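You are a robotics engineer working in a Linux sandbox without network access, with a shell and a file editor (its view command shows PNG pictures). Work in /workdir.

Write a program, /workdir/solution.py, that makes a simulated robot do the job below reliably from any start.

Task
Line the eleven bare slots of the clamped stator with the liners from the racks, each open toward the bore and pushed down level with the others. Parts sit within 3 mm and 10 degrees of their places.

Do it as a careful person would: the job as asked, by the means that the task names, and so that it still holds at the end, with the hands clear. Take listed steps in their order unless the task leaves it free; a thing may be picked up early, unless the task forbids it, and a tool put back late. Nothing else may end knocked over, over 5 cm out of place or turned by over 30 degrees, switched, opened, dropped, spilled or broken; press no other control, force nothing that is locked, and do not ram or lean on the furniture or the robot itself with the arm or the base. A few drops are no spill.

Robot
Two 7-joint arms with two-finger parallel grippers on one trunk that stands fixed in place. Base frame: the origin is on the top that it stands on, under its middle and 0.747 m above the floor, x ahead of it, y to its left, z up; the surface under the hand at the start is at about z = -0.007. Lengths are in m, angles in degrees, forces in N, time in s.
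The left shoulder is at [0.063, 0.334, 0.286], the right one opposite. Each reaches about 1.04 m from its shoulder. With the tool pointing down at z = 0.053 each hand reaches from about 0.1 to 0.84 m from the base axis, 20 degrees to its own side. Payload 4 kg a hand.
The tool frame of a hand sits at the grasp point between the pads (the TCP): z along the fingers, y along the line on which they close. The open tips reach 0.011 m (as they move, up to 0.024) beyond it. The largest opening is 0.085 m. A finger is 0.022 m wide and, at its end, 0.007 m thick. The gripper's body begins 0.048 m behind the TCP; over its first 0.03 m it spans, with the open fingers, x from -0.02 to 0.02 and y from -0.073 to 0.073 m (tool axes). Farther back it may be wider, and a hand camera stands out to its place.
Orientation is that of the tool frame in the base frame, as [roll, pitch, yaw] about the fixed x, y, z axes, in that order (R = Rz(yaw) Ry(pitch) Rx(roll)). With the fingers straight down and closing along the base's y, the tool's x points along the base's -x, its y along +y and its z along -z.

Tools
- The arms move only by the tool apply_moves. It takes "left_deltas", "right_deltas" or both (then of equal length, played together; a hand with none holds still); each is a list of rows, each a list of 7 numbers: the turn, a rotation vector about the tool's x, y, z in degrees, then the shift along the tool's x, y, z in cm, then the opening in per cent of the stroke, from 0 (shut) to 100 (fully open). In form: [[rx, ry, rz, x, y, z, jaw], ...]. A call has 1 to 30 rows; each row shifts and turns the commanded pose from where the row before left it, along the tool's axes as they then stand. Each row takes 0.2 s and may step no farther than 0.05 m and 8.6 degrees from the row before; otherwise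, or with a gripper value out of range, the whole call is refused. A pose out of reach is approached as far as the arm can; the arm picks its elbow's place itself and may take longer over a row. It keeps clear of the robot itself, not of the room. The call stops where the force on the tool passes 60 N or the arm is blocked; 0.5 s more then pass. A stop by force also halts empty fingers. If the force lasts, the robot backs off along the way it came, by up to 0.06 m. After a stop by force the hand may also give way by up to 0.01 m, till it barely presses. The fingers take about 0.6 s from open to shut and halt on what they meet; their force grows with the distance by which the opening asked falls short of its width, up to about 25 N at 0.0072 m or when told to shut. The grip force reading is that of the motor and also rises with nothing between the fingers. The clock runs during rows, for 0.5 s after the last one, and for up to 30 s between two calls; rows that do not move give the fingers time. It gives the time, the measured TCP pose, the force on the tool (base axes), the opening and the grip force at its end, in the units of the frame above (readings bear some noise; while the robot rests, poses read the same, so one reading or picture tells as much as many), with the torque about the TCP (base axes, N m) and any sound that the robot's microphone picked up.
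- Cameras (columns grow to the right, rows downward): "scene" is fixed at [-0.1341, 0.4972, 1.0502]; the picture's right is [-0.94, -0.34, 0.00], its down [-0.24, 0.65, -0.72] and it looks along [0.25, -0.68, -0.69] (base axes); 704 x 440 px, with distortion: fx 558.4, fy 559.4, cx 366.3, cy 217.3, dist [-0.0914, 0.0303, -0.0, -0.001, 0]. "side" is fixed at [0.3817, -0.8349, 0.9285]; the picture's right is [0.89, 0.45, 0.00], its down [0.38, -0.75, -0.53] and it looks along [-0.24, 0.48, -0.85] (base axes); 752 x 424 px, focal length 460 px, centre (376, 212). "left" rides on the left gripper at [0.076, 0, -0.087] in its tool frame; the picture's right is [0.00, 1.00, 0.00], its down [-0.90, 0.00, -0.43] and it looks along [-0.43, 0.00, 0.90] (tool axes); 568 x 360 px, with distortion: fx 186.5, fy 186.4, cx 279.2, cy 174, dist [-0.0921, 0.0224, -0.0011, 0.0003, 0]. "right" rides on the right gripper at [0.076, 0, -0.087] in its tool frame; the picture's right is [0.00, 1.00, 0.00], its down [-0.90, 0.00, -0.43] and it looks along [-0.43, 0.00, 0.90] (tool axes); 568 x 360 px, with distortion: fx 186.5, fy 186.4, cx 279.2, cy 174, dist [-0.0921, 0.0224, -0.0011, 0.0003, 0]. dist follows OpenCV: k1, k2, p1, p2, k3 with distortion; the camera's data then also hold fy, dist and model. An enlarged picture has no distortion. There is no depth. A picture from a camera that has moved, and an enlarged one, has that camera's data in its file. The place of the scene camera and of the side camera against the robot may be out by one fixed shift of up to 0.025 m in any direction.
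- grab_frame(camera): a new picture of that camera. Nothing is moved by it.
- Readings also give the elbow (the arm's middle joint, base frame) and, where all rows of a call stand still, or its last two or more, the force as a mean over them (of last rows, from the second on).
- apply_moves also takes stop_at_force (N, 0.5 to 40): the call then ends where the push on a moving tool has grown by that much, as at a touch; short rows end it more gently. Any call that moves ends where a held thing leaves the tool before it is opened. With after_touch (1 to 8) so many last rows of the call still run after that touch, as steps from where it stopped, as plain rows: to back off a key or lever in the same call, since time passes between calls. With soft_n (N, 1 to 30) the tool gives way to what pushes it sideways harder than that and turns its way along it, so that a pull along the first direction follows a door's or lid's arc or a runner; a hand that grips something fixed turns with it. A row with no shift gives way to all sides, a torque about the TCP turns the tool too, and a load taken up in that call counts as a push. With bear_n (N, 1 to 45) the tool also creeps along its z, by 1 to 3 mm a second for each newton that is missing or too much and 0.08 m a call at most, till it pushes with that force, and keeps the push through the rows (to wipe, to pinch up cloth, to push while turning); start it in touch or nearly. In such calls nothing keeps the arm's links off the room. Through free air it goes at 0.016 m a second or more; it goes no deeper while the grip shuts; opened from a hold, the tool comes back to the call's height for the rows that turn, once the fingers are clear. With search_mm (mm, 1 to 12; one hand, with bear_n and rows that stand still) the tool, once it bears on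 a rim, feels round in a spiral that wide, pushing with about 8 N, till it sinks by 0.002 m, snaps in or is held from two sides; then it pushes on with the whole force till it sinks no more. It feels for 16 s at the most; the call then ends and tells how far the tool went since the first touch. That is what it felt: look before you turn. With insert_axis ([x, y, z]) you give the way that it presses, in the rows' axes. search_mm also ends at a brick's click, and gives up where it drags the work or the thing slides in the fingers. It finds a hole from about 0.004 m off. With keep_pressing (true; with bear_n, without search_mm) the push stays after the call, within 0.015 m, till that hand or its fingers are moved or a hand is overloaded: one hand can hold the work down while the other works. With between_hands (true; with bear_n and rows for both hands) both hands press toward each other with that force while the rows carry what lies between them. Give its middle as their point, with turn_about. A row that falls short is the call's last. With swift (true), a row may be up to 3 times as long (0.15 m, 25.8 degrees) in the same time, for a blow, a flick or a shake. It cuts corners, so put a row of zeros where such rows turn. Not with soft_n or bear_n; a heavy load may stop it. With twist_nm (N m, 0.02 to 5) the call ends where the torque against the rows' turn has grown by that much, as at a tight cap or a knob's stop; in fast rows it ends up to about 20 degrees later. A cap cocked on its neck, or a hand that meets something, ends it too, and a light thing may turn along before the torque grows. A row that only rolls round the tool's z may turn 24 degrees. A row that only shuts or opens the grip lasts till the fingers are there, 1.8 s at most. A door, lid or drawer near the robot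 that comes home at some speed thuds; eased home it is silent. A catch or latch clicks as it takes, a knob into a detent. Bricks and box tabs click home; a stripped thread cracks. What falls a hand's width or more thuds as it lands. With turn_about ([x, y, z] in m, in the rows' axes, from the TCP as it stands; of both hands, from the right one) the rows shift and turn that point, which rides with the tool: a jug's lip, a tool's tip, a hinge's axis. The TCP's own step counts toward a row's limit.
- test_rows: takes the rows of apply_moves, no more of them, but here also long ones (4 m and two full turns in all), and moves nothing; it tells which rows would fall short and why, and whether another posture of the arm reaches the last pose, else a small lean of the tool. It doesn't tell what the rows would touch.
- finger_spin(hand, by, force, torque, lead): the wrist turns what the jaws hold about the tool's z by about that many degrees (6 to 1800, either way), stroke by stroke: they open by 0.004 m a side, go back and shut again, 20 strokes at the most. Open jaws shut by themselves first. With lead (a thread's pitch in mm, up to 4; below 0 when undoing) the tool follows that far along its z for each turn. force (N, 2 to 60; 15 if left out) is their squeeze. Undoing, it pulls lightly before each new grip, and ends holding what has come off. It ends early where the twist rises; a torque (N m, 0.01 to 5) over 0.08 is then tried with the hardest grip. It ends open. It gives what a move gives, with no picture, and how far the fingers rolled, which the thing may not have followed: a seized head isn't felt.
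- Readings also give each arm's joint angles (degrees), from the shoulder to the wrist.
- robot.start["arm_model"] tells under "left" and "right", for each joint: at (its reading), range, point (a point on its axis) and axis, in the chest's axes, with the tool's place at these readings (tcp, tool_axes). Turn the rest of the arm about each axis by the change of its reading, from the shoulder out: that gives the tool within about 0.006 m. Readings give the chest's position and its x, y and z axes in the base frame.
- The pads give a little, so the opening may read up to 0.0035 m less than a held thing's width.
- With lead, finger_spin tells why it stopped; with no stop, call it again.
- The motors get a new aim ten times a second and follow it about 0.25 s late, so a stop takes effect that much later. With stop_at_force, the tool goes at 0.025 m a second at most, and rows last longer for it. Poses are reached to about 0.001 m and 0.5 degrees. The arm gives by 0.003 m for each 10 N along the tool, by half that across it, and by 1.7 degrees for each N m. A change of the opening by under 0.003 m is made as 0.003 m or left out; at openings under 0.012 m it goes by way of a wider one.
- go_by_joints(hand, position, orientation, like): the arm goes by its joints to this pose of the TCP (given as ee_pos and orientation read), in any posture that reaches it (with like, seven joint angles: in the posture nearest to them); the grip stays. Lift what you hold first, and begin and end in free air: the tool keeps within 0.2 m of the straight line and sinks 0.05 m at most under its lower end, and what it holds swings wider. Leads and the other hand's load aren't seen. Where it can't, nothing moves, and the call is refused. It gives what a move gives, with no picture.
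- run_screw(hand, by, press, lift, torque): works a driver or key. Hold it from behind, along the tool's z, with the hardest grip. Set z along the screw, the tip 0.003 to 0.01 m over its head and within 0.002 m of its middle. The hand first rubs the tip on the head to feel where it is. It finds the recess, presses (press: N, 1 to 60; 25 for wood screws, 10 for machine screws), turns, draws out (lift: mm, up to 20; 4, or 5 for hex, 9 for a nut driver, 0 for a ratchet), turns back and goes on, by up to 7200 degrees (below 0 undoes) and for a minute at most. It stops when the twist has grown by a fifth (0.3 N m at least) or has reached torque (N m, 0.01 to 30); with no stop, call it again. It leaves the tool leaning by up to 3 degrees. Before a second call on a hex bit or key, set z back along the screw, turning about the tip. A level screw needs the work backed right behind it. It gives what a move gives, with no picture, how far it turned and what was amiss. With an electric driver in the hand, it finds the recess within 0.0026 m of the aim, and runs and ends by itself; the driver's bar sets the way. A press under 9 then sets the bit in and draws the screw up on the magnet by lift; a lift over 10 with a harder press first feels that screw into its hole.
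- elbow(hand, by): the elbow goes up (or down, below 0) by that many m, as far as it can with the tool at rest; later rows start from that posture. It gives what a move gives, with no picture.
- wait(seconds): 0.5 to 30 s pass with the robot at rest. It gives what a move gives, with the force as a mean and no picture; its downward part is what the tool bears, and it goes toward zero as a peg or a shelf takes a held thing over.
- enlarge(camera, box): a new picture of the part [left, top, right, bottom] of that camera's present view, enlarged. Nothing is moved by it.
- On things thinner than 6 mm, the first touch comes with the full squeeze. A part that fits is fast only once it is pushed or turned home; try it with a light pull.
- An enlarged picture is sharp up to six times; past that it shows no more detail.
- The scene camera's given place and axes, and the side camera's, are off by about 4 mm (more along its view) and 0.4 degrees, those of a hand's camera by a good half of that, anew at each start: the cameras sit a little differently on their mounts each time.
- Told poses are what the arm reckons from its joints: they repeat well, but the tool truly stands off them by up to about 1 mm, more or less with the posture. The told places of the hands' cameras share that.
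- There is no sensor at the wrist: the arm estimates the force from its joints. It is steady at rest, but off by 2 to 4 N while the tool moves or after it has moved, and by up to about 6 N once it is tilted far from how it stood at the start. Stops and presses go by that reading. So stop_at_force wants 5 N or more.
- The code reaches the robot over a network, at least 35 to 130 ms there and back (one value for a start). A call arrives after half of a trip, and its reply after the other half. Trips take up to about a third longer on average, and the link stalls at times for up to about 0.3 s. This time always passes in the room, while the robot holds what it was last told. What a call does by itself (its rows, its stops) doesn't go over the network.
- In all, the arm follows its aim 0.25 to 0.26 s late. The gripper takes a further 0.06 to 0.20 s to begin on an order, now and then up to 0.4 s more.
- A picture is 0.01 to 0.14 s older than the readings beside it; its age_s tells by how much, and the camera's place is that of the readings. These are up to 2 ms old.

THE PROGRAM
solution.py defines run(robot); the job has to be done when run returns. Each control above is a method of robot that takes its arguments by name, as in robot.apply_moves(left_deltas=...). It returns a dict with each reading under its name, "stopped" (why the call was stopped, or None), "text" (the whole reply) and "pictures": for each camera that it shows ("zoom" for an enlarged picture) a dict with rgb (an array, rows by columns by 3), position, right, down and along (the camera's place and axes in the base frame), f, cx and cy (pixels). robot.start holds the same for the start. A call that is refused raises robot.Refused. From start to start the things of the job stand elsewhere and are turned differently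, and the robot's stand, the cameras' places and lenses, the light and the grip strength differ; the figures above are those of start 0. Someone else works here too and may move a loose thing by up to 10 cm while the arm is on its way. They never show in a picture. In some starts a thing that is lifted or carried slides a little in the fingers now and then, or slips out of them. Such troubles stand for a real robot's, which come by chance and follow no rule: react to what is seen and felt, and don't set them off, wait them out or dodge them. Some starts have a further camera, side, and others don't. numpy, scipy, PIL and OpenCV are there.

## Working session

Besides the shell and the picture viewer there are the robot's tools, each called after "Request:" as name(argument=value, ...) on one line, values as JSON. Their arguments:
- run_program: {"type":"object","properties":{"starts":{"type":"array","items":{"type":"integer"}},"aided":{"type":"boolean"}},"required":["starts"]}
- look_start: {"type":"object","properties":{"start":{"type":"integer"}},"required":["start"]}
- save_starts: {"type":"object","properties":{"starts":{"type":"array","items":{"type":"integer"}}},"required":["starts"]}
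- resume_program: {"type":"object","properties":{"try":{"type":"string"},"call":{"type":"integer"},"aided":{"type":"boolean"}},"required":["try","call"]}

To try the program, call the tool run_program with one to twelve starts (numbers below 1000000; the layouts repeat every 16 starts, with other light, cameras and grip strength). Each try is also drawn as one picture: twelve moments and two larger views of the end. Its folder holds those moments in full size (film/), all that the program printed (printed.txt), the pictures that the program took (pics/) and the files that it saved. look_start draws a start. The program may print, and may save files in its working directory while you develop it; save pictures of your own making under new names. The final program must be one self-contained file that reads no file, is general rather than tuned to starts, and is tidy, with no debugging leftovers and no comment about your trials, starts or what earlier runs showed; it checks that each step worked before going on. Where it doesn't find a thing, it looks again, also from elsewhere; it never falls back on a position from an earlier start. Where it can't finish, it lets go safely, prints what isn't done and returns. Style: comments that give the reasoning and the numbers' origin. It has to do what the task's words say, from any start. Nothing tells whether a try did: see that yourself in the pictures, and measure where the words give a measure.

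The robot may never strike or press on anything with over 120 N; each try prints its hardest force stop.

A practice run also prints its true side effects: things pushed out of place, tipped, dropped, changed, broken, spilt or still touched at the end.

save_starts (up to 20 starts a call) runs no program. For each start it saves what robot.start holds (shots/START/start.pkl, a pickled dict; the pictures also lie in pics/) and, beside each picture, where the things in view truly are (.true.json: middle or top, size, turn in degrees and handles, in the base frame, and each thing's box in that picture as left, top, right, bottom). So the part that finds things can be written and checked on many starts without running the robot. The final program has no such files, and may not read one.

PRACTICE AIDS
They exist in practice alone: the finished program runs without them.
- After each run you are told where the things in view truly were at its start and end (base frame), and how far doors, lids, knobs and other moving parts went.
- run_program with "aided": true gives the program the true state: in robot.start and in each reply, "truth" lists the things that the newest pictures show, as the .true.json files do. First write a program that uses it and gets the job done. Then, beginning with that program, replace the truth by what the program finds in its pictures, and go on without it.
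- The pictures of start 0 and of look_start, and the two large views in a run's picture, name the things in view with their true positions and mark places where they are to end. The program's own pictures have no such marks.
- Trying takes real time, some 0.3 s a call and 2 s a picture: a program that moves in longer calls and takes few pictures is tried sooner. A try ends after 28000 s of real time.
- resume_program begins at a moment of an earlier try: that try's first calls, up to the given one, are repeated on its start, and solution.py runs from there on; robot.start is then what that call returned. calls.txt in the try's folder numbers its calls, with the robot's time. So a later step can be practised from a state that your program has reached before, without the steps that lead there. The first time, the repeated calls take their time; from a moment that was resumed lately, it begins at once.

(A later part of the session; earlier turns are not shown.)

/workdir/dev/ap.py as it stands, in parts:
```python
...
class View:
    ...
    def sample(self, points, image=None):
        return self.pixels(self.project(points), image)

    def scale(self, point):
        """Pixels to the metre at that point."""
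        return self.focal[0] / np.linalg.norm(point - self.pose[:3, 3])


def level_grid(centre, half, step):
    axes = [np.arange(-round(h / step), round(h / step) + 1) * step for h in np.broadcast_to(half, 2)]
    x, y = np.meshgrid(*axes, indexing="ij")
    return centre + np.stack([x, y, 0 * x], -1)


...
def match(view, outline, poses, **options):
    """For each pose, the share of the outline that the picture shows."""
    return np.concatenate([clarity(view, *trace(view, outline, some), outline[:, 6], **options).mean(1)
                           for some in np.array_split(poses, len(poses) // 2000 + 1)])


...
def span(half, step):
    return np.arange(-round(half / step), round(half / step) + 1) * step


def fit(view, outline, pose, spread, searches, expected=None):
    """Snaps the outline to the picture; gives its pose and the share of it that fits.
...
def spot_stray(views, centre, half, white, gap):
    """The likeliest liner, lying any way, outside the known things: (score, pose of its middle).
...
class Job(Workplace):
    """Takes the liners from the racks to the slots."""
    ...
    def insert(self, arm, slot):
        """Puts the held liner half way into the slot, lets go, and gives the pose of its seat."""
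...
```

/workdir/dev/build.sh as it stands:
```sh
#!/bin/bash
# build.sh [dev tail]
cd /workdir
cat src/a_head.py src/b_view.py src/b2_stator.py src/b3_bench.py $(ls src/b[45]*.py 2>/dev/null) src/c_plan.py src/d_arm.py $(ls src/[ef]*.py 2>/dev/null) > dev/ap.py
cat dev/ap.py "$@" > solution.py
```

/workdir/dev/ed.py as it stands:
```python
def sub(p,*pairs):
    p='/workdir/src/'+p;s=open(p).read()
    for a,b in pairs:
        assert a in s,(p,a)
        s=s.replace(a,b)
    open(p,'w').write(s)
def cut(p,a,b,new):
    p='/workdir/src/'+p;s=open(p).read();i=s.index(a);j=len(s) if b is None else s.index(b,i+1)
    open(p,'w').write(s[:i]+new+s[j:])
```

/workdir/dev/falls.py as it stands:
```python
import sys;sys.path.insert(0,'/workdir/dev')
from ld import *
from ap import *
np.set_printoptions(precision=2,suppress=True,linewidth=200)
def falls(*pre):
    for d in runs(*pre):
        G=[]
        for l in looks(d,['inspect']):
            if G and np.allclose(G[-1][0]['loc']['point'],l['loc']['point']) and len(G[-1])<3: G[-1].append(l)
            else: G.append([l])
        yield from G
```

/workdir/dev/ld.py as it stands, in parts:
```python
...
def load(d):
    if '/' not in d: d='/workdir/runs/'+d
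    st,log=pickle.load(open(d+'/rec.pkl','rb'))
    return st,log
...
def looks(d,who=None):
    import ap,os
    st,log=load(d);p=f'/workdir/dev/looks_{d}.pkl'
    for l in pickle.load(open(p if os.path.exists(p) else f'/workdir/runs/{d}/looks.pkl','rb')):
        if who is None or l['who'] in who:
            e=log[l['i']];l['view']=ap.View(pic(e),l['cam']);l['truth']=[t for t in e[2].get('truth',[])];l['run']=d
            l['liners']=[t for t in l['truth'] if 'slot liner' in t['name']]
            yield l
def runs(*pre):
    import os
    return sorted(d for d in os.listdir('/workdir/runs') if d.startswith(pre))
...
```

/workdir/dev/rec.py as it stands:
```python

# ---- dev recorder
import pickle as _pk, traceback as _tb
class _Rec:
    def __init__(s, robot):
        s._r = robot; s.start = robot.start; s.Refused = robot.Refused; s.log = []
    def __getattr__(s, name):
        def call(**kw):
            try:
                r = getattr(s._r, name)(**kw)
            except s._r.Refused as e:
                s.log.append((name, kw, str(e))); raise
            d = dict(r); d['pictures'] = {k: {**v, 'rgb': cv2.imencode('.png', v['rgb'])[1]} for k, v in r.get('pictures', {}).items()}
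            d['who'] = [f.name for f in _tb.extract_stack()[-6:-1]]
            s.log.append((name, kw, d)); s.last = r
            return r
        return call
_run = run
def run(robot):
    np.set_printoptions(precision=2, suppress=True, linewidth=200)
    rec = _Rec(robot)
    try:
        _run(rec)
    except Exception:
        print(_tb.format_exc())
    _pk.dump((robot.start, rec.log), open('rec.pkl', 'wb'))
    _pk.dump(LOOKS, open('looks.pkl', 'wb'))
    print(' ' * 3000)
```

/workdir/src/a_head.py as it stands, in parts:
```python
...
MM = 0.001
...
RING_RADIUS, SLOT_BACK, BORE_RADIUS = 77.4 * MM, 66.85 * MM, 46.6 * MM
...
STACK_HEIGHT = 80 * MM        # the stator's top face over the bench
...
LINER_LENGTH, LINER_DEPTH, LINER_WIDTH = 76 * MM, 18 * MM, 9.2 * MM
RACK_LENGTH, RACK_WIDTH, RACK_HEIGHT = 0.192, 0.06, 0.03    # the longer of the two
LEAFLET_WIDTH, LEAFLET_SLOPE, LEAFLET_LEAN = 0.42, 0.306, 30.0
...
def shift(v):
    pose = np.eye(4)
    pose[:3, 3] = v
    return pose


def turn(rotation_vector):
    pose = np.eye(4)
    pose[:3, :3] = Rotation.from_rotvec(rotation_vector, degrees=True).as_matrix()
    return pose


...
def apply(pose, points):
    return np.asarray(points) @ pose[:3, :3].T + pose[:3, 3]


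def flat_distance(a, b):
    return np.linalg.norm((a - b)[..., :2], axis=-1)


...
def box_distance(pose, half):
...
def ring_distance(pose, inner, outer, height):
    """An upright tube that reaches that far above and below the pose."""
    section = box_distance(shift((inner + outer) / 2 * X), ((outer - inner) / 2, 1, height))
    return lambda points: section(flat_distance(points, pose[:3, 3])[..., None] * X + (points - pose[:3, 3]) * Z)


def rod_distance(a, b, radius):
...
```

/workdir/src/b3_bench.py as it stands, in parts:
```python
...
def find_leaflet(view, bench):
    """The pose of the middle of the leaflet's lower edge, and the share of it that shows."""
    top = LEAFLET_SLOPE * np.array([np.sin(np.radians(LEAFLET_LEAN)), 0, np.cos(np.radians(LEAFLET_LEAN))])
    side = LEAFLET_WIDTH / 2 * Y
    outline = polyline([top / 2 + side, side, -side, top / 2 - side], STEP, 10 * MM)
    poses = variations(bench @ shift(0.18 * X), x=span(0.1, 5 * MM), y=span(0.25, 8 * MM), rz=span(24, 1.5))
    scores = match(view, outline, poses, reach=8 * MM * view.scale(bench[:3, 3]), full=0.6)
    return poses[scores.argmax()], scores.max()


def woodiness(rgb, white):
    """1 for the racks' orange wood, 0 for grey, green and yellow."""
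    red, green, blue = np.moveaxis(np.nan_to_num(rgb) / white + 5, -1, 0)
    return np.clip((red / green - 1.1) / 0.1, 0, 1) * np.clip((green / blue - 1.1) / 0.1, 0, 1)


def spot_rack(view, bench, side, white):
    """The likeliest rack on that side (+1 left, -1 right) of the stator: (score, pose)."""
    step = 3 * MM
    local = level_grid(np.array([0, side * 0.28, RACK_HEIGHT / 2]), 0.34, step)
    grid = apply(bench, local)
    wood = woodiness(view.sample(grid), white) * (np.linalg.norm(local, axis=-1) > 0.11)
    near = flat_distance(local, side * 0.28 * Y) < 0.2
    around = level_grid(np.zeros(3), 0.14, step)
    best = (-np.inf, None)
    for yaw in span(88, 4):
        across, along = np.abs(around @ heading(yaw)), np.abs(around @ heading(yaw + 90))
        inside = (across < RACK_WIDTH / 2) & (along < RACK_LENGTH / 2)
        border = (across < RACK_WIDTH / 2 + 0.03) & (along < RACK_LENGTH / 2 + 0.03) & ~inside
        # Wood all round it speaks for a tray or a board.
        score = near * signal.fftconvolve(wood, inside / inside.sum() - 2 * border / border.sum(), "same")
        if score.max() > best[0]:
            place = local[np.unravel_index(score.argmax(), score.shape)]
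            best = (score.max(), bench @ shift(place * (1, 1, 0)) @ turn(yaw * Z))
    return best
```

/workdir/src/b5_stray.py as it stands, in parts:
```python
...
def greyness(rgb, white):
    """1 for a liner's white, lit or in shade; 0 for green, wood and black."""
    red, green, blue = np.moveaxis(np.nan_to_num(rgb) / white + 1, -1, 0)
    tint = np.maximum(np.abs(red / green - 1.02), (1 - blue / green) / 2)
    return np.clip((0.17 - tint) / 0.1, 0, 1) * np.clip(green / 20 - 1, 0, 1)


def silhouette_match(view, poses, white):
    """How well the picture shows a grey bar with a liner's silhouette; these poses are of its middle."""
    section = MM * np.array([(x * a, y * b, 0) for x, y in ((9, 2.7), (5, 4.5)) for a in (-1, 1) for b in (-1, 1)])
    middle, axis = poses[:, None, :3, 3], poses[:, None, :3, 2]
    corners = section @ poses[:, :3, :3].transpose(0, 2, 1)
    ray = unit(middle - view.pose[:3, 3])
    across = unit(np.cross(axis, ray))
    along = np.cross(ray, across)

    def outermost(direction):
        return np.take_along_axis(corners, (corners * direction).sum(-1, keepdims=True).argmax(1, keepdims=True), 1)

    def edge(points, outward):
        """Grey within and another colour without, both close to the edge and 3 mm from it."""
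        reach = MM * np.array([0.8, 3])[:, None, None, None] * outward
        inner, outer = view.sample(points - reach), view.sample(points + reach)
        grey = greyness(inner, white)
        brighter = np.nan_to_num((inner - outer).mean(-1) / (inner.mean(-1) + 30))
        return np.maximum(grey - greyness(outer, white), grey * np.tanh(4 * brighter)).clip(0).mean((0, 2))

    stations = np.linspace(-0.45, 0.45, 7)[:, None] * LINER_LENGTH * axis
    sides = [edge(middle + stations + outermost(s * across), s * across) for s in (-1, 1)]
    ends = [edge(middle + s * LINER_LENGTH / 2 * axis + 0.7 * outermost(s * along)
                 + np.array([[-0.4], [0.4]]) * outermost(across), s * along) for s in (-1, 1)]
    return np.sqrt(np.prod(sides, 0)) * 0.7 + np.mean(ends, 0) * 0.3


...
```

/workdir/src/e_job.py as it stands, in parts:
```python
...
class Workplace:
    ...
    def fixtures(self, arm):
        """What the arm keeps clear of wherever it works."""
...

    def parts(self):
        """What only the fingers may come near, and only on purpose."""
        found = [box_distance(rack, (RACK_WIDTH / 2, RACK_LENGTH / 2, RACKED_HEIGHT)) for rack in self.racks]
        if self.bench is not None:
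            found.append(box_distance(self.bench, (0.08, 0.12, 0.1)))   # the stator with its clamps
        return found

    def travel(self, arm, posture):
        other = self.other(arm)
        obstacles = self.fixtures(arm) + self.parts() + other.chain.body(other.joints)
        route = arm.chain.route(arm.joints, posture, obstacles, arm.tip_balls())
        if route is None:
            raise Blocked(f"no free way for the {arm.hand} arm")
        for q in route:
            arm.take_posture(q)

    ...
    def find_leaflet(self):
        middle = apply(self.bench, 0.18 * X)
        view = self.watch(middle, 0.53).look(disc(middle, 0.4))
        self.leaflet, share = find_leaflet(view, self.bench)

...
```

View /workdir/pics/m.png

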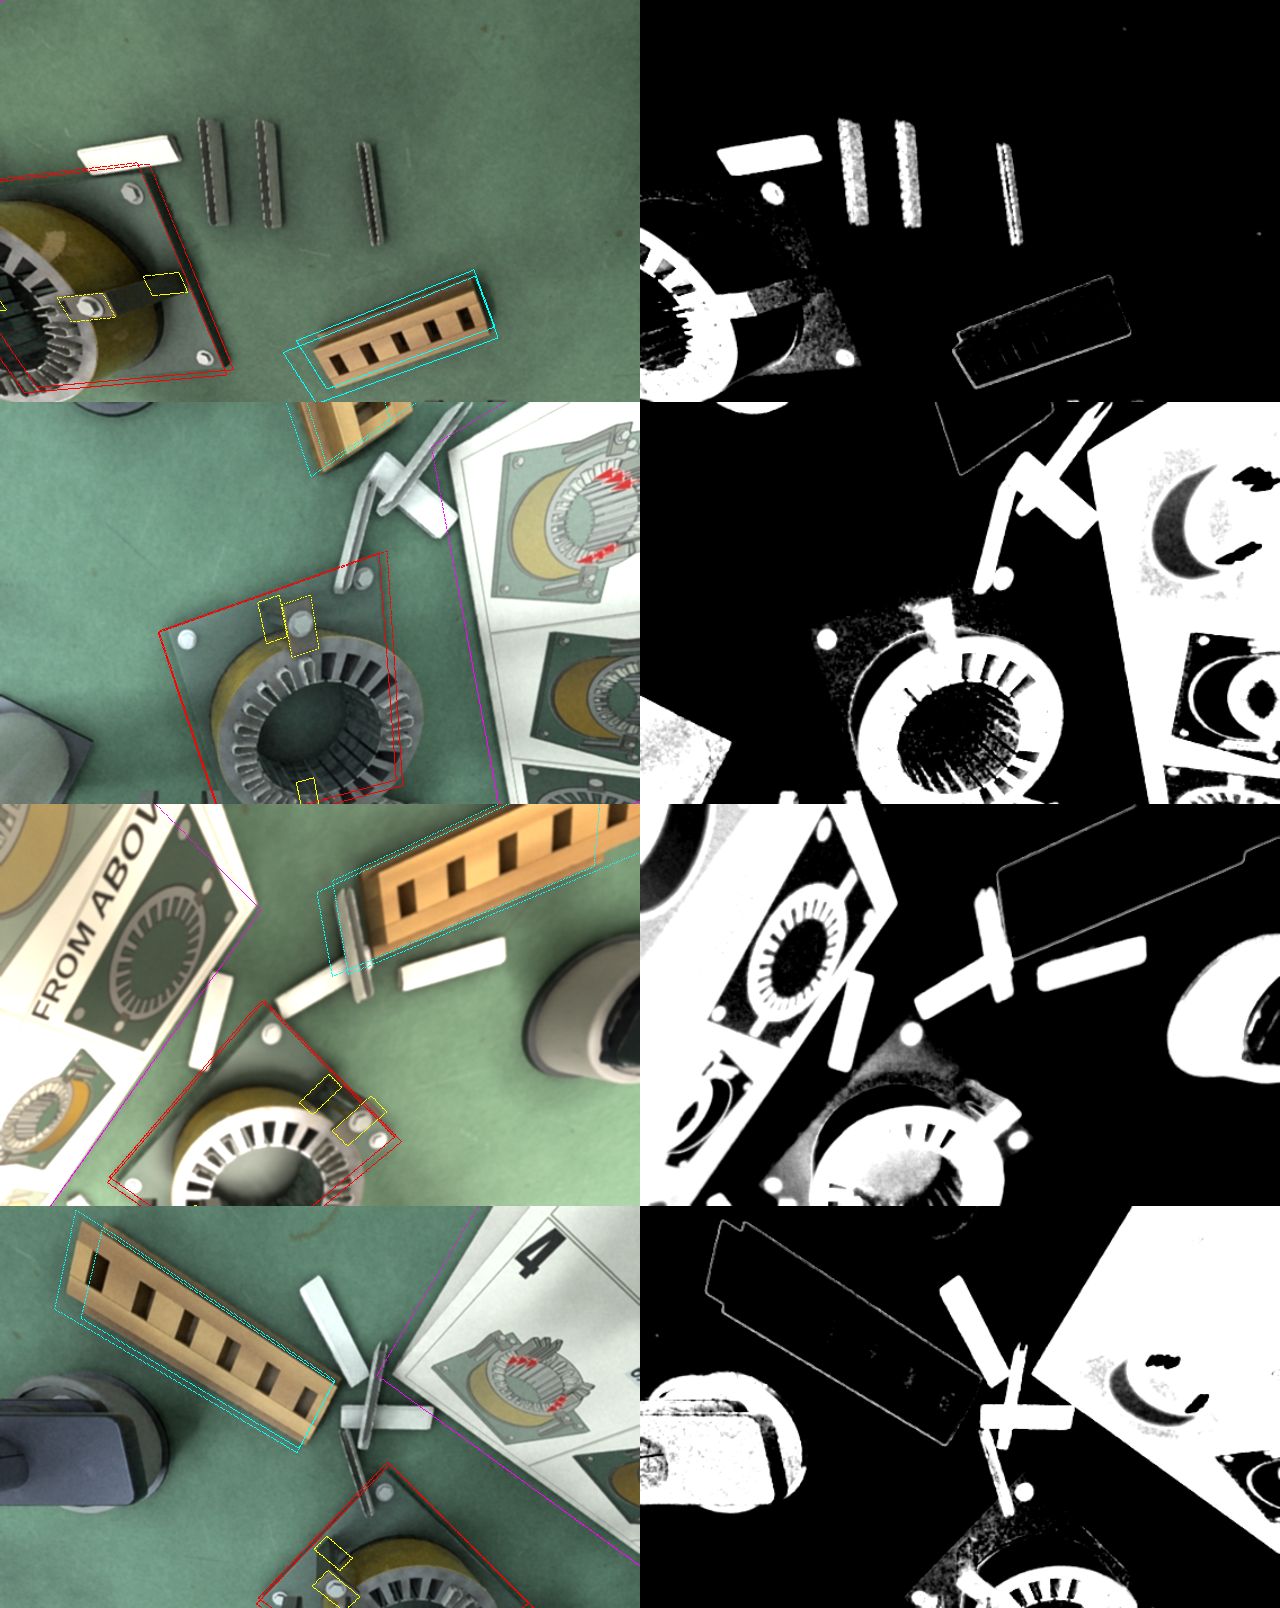

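```bash
cd /workdir && cat > /tmp/e.py <<'E'
import sys;sys.path.insert(0,'dev')
from ed import *
sub('a_head.py',('RACK_LENGTH, RACK_WIDTH, RACK_HEIGHT = 0.192, 0.06, 0.03    # the longer of the two','RACK_LENGTHS, RACK_WIDTH, RACK_HEIGHT = (0.16, 0.192), 0.06, 0.03'))
cut('b3_bench.py','    scores = match(view, outline, poses, reach=8','def woodiness','''    scores = match(view, outline, poses, reach=8 * MM * view.scale(bench[:3, 3]), full=0.6)
    return fit(view, outline, poses[scores.argmax()], (10, 10, 0.01, 0.01, 0.01, 3), (12, 3))[0], scores.max()


''')
cut('b3_bench.py','def spot_rack',None,'''def spot_rack(view, bench, side, white):
    """The likeliest rack on that side (+1 left, -1 right) of the stator: (score, pose, length)."""
    step = 3 * MM
    local = level_grid(np.array([0, side * 0.28, RACK_HEIGHT / 2]), 0.34, step)
    wood = woodiness(view.sample(apply(bench, local)), white) * (np.linalg.norm(local, axis=-1) > 0.11)
    near = flat_distance(local, side * 0.28 * Y) < 0.2
    around = level_grid(np.zeros(3), 0.14, step)
    best = (-np.inf, None, None)
    for yaw, length in itertools.product(span(88, 4), RACK_LENGTHS):
        outside = box_distance(turn(yaw * Z), (RACK_WIDTH / 2, length / 2, 1))(around)
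        inside, border = outside < 0, (outside > 0) & (outside < 0.03)
        # Wood all round it speaks for a tray or a board.
        score = near * signal.fftconvolve(wood, inside / inside.sum() - 2 * border / border.sum(), "same")
        if score.max() > best[0]:
            place = local[np.unravel_index(score.argmax(), score.shape)]
            best = (score.max(), bench @ shift(place * (1, 1, 0)) @ turn(yaw * Z), length)
    return best


''')
cut('e_job.py','    def parts(self)','    def travel','''    def parts(self):
        """The racks, and the stator with its plate and clamps."""
        found = [box_distance(rack, (RACK_WIDTH / 2, length / 2, RACK_HEIGHT)) for rack, length in self.racks]
        if self.bench is not None:
            found += [box_distance(self.bench, (0.095, 0.11, 0.012)),
                      ring_distance(self.bench, BORE_RADIUS, RING_RADIUS, STACK_HEIGHT)]
            found += [box_distance(self.bench @ shift(y * Y), (0.009, 0.017, 0.1)) for y in (-0.089, 0.089)]
        return found

    def standing(self):
        return [rod_distance(*apply(liner, [5 * MM * Z, LINER_LENGTH * Z]), 9 * MM) for liner in self.liners]

''')
E
python /tmp/e.py; dev/build.sh dev/tr.py dev/rec.py
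cat > dev/t32.py <<'E'
from falls import *
import time
G=pickle.load(open('/tmp/falls.pkl','rb'))
def one(d):
    st,log=load(d)
    class R: start=st
    J=Job(R);out=''
    gs=[g for g in G if g[0]['run']==d];vars(J).update(gs[0][0]['job'])
    J.leaflet=find_leaflet(next(looks(d,['find_leaflet']))['view'],J.bench)[0]
    J.racks=[spot_rack(l['view'],J.bench,l['loc']['side'],J.white)[1:] for l in list(looks(d,['find_liners']))[::3]]
    out+=f'{d} {[r[1] for r in J.racks]}\n';all_=J.liners
    for g in gs[:5:2]+gs[-1:]:
        for l in g:l['view'].rgb=l['view'].rgb.astype(np.float32)
        T=[t for l in g for t in l['liners']]
        J.liners=[L for L in all_ if any(np.linalg.norm(t['centre']-apply(L,.038*Z))<.005 for t in T)]
        obs=J.fixtures(J.arms[0])+J.fixtures(J.arms[1])+J.parts()+J.standing()
        p=g[0]['loc']['point']
        todo={tuple(t['centre']) for t in T if min(o(np.array(t['centre'])) for o in obs)>0 and np.abs(t['centre']-p)[:2].max()<.1}
        for k in range(6):
            t0=time.time();s,P=spot_stray([l['view'] for l in g],p,.14,J.white,lambda x:np.min([o(x) for o in obs],0))
            t=min(T,key=lambda t:np.linalg.norm(t['centre']-P[:3,3]));e=(t['centre']-P[:3,3])*1e3
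            if np.linalg.norm(e)>12: out+=f'    false {s:.2f} {apply(np.linalg.inv(J.bench),P[:3,3])} {time.time()-t0:.0f}s missed {[(np.array(c)-p).round(3).tolist() for c in todo]}\n';break
            todo.discard(tuple(t['centre']))
            out+=f'  {s:.2f} {e.round().astype(int)} tilt {t["tilt"]} {np.degrees(np.arccos(abs(P[2,2]))):.0f};'
            obs.append(rod_distance(*apply(P,[-.04*Z,.04*Z]),.006))
    return out
from multiprocessing import Pool
for o in Pool(2).imap(one,runs('014')):print(o)
E
time OMP_NUM_THREADS=1 python dev/t32.py
```

```text
014_start17 [0.16, 0.192]
  0.73 [-1  0 -1] tilt 90 87;    false 0.67 [0.18 0.03 0.05] 3s missed []
  0.97 [-1  1 -4] tilt 90 88;  0.79 [ -2   0 -10] tilt 90 88;    false 0.79 [ 0.22 -0.14  0.01] 3s missed [[0.05, -0.043, 0.009]]
  0.88 [ 0  2 -2] tilt 90 89;  0.90 [-1  1 -3] tilt 1 2;  0.85 [-1  1  4] tilt 90 89;  0.80 [ 0  0 -3] tilt 90 87;  0.76 [ 0  1 -8] tilt 90 89;  0.65 [1 0 5] tilt 90 85;  0.97 [ 1 -2 -3] tilt 74 69;  0.89 [ -1  -1 -10] tilt 74 69;    false 0.66 [0.04 0.11 0.04] 3s missed [[0.006, 0.031, 0.05], [0.005, 0.031, 0.05]]

014_start21 [0.16, 0.192]
  0.98 [ 0  0 -3] tilt 103 71;  0.94 [ 1  0 -4] tilt 90 86;  0.91 [  1  -1 -10] tilt 103 71;  0.86 [  1  -1 -10] tilt 90 86;    false 0.74 [ 0.19 -0.    0.02] 3s missed []
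  0.99 [ 1  1 -1] tilt 90 89;  0.89 [ 1  1 -7] tilt 90 89;  0.83 [ 0  1 -5] tilt 103 72;  0.82 [ 0 -1  0] tilt 90 89;    false 0.73 [ 0.2  -0.01  0.01] 3s missed []
  0.99 [ 1  0 -2] tilt 90 85;  0.90 [ 1  3 -8] tilt 90 85;  0.84 [0 0 1] tilt 90 89;  0.80 [ 0 -1  1] tilt 90 90;  0.79 [0 0 2] tilt 90 88;    false 0.79 [ 0.1  -0.1   0.02] 4s missed []
  0.98 [ 1  1 -3] tilt 90 90;  0.98 [ 0  1 -2] tilt 103 71;  0.96 [ 0  1 -3] tilt 90 85;  0.94 [  2  -1 -10] tilt 103 72;  0.89 [ 1  0 -9] tilt 90 85;  0.85 [ 1  2 -4] tilt 90 82;
014_start23 [0.16, 0.192]
  0.92 [ 0  1 -2] tilt 90 89;  0.78 [ 0  2 -8] tilt 90 89;    false 0.69 [0.14 0.04 0.03] 4s missed []
  0.96 [ 1  0 -3] tilt 90 88;  0.94 [ 1  0 -3] tilt 90 88;  0.90 [ 0  1 -9] tilt 90 88;  0.81 [ 3  0 -9] tilt 90 88;    false 0.81 [ 0.07 -0.15  0.02] 3s missed []
  0.96 [ 1  0 -1] tilt 90 88;  0.94 [ 1 -1 -3] tilt 90 90;  0.90 [ 0 -1 -9] tilt 90 87;  0.87 [ 1  0 -3] tilt 90 90;  0.80 [ 1 -1 -9] tilt 90 90;  0.77 [ 3  0 -9] tilt 90 89;  0.91 [ 1  0 -3] tilt 80 80;  0.86 [1 0 0] tilt 90 89;  0.82 [0 0 3] tilt 80 80;  0.75 [ 1 -1 -9] tilt 80 80;  0.66 [1 0 0] tilt 90 90;  0.65 [ 1  1 -1] tilt 103 79;
014_start27 [0.16, 0.192]
  0.99 [ 0  0 -1] tilt 90 89;  0.86 [ 0  0 -7] tilt 90 89;    false 0.67 [0.16 0.11 0.05] 4s missed []
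  0.93 [-1  1 -1] tilt 90 88;  0.77 [ 1  0 -7] tilt 90 88;  0.66 [1 0 0] tilt 93 87;  0.62 [1 0 7] tilt 93 87;    false 0.60 [ 0.07 -0.15  0.02] 4s missed []
  0.93 [ 0  1 -4] tilt 68 64;  0.88 [0 1 3] tilt 68 66;  0.81 [ 0  1 -3] tilt 93 89;  0.81 [ -1   2 -11] tilt 68 64;  0.77 [-7 -6  2] tilt 93 71;    false 0.71 [ 0.05 -0.14  0.05] 3s missed [[0.04, 0.043, 0.019], [0.058, 0.025, 0.003]]
  0.99 [ 0  0 -1] tilt 90 89;  0.89 [-1  0  0] tilt 90 90;    false 0.85 [0.13 0.13 0.03] 3s missed [[0.04, 0.041, 0.016], [0.03, -0.018, 0.016]]

014_start8 [0.16, 0.192]
  0.98 [ 0  1 -4] tilt 90 89;  0.76 [  0   1 -10] tilt 90 89;    false 0.64 [-0.04  0.01  0.1 ] 3s missed []
  0.97 [ 0  0 -3] tilt 90 90;  0.74 [ 1  1 -9] tilt 90 90;    false 0.57 [ 0.06 -0.1   0.04] 3s missed [[0.022, -0.019, 0.05]]
  0.97 [ 0  0 -3] tilt 90 86;  0.97 [ 0  0 -3] tilt 90 89;  0.96 [ 0  2 -3] tilt 90 89;  0.90 [0 1 3] tilt 90 89;  0.87 [ 1  0 -9] tilt 90 86;  0.81 [ 1  0 -9] tilt 90 89;  0.84 [-1  0  0] tilt 90 84;  0.80 [-1  0 -1] tilt 90 89;  0.74 [-1  1 -1] tilt 38 37;  0.71 [ 0  0 -6] tilt 90 84;  0.70 [-1  0 -7] tilt 90 89;  0.67 [-1  0 -2] tilt 83 80;
real	3m2.325s
user	5m6.927s
sys	0m3.055s
```

```bash
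cd /workdir && cat > /tmp/e.py <<'E'
import sys;sys.path.insert(0,'dev')
from ed import *
cut('b5_stray.py','    def edge(points','    stations','''    def edge(points, outward):
        """Grey 3 mm within, another colour or darker 3 mm without, and the change midway."""
        inner, before, after, outer = view.sample(points + MM * np.reshape([-3, -1, 1, 3], (4, 1, 1, 1)) * outward)
        grey = greyness(inner, white)
        brighter = (inner - outer).mean(-1) / (inner.mean(-1) + 30)
        shown = np.maximum(grey - greyness(outer, white), grey * np.tanh(3 * brighter))
        midway = ((before - after) * (inner - outer)).sum(-1) / (((inner - outer) ** 2).sum(-1) + 30)
        return np.nan_to_num(shown.clip(0) * (0.4 + 0.6 * midway.clip(0, 1))).mean(1)

''')
sub('b5_stray.py',('    return np.sqrt(np.prod(sides, 0)) * 0.7 + np.mean(ends, 0) * 0.3','    return np.sqrt(np.prod(sides, 0)) * (1 + np.sum(ends, 0)) / 3'))
E
python /tmp/e.py; dev/build.sh dev/tr.py dev/rec.py
sed -i 's/\.04\*Z\]),\.006/.04*Z]),.013/' dev/t32.py
time OMP_NUM_THREADS=1 python dev/t32.py
```

```text
014_start17 [0.16, 0.192]
  0.53 [-1  0  0] tilt 90 88;    false 0.35 [0.18 0.01 0.04] 3s missed []
  0.72 [-1  1 -4] tilt 90 88;  0.63 [-1  0 -1] tilt 90 87;    false 0.50 [ 0.22 -0.14  0.01] 3s missed []
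  0.60 [-1  0 -1] tilt 90 88;  0.57 [-1  1  1] tilt 90 86;  0.71 [ 0  2 -1] tilt 1 2;    false 0.32 [ 0.08 -0.18  0.02] 3s missed [[0.052, -0.062, 0.004]]
  0.72 [ 1 -2 -4] tilt 74 67;  0.39 [ 0  2 -4] tilt 90 89;    false 0.43 [0.02 0.09 0.07] 2s missed [[0.006, 0.031, 0.05], [0.005, 0.031, 0.05]]

014_start21 [0.16, 0.192]
  0.81 [ 0  0 -4] tilt 103 70;  0.73 [ 1  0 -4] tilt 90 86;    false 0.44 [0.1  0.04 0.03] 3s missed []
  0.85 [ 1  0 -2] tilt 90 89;  0.73 [0 0 1] tilt 90 89;  0.60 [ 0  1 -4] tilt 103 76;    false 0.41 [ 0.1  -0.1   0.02] 3s missed []
  0.90 [ 1  0 -2] tilt 90 85;  0.75 [1 0 2] tilt 90 88;  0.72 [ 0 -1 -2] tilt 90 89;  0.65 [0 0 2] tilt 90 89;    false 0.53 [ 0.1  -0.11  0.02] 3s missed []
  0.85 [ 0  0 -1] tilt 90 89;  0.82 [ 0  1 -3] tilt 103 71;  0.75 [ 0  1 -2] tilt 90 86;  0.60 [0 2 5] tilt 100 76;  0.57 [ 1  0 -5] tilt 90 83;    false 0.54 [0.1  0.04 0.04] 3s missed []

014_start23 [0.16, 0.192]
  0.71 [ 1  1 -2] tilt 90 89;    false 0.31 [0.14 0.04 0.03] 3s missed []
  0.67 [ 0  0 -5] tilt 90 85;  0.65 [ 1  0 -3] tilt 90 86;    false 0.46 [ 0.07 -0.15  0.02] 3s missed []
  0.73 [ 1  0 -4] tilt 90 84;  0.65 [ 1  0 -2] tilt 90 88;  0.60 [ 0  0 -2] tilt 90 90;  0.56 [ 1 -2  0] tilt 103 75;    false 0.43 [ 0.15 -0.11  0.01] 3s missed []
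  0.73 [1 0 2] tilt 90 89;  0.63 [ 1  0 -3] tilt 80 80;  0.47 [0 1 0] tilt 103 77;    false 0.34 [0.09 0.16 0.03] 3s missed [[0.057, 0.008, 0.004]]

014_start27 [0.16, 0.192]
  0.80 [ 0  0 -1] tilt 90 89;    false 0.39 [0.12 0.14 0.02] 4s missed []
  0.75 [-1  1 -1] tilt 90 88;  0.46 [1 0 2] tilt 93 87;    false 0.27 [ 0.04 -0.07  0.09] 4s missed []
  0.72 [ 0  2 -4] tilt 68 62;  0.53 [0 0 0] tilt 93 89;    false 0.42 [ 0.05 -0.14  0.04] 3s missed [[0.04, 0.043, 0.019], [0.058, 0.025, 0.003]]
  0.80 [1 0 0] tilt 90 90;  0.71 [-1  0 -2] tilt 90 87;  0.53 [-1 -1  0] tilt 103 76;    false 0.49 [0.13 0.13 0.04] 3s missed [[0.04, 0.041, 0.016]]

014_start8 [0.16, 0.192]
  0.80 [ 0  0 -3] tilt 90 90;    false 0.41 [-0.01  0.28  0.08] 3s missed []
  0.75 [-1  0 -2] tilt 90 89;  0.52 [-1  1 -1] tilt 1 1;    false 0.25 [ 0.12 -0.08  0.02] 4s missed []
  0.72 [-1  0 -3] tilt 90 90;  0.72 [ 0 -1 -1] tilt 90 85;  0.72 [ 0  2 -3] tilt 90 89;  0.47 [-1  1 -2] tilt 0 1;    false 0.40 [ 0.09 -0.13  0.02] 3s missed []
  0.59 [-1  0 -1] tilt 90 86;  0.52 [ 0  0 -1] tilt 90 87;  0.42 [-1  0 -3] tilt 83 78;  0.41 [-1  1 -2] tilt 38 37;    false 0.30 [0.21 0.11 0.02] 3s missed []

real	2m23.086s
user	3m58.714s
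sys	0m2.269s
```

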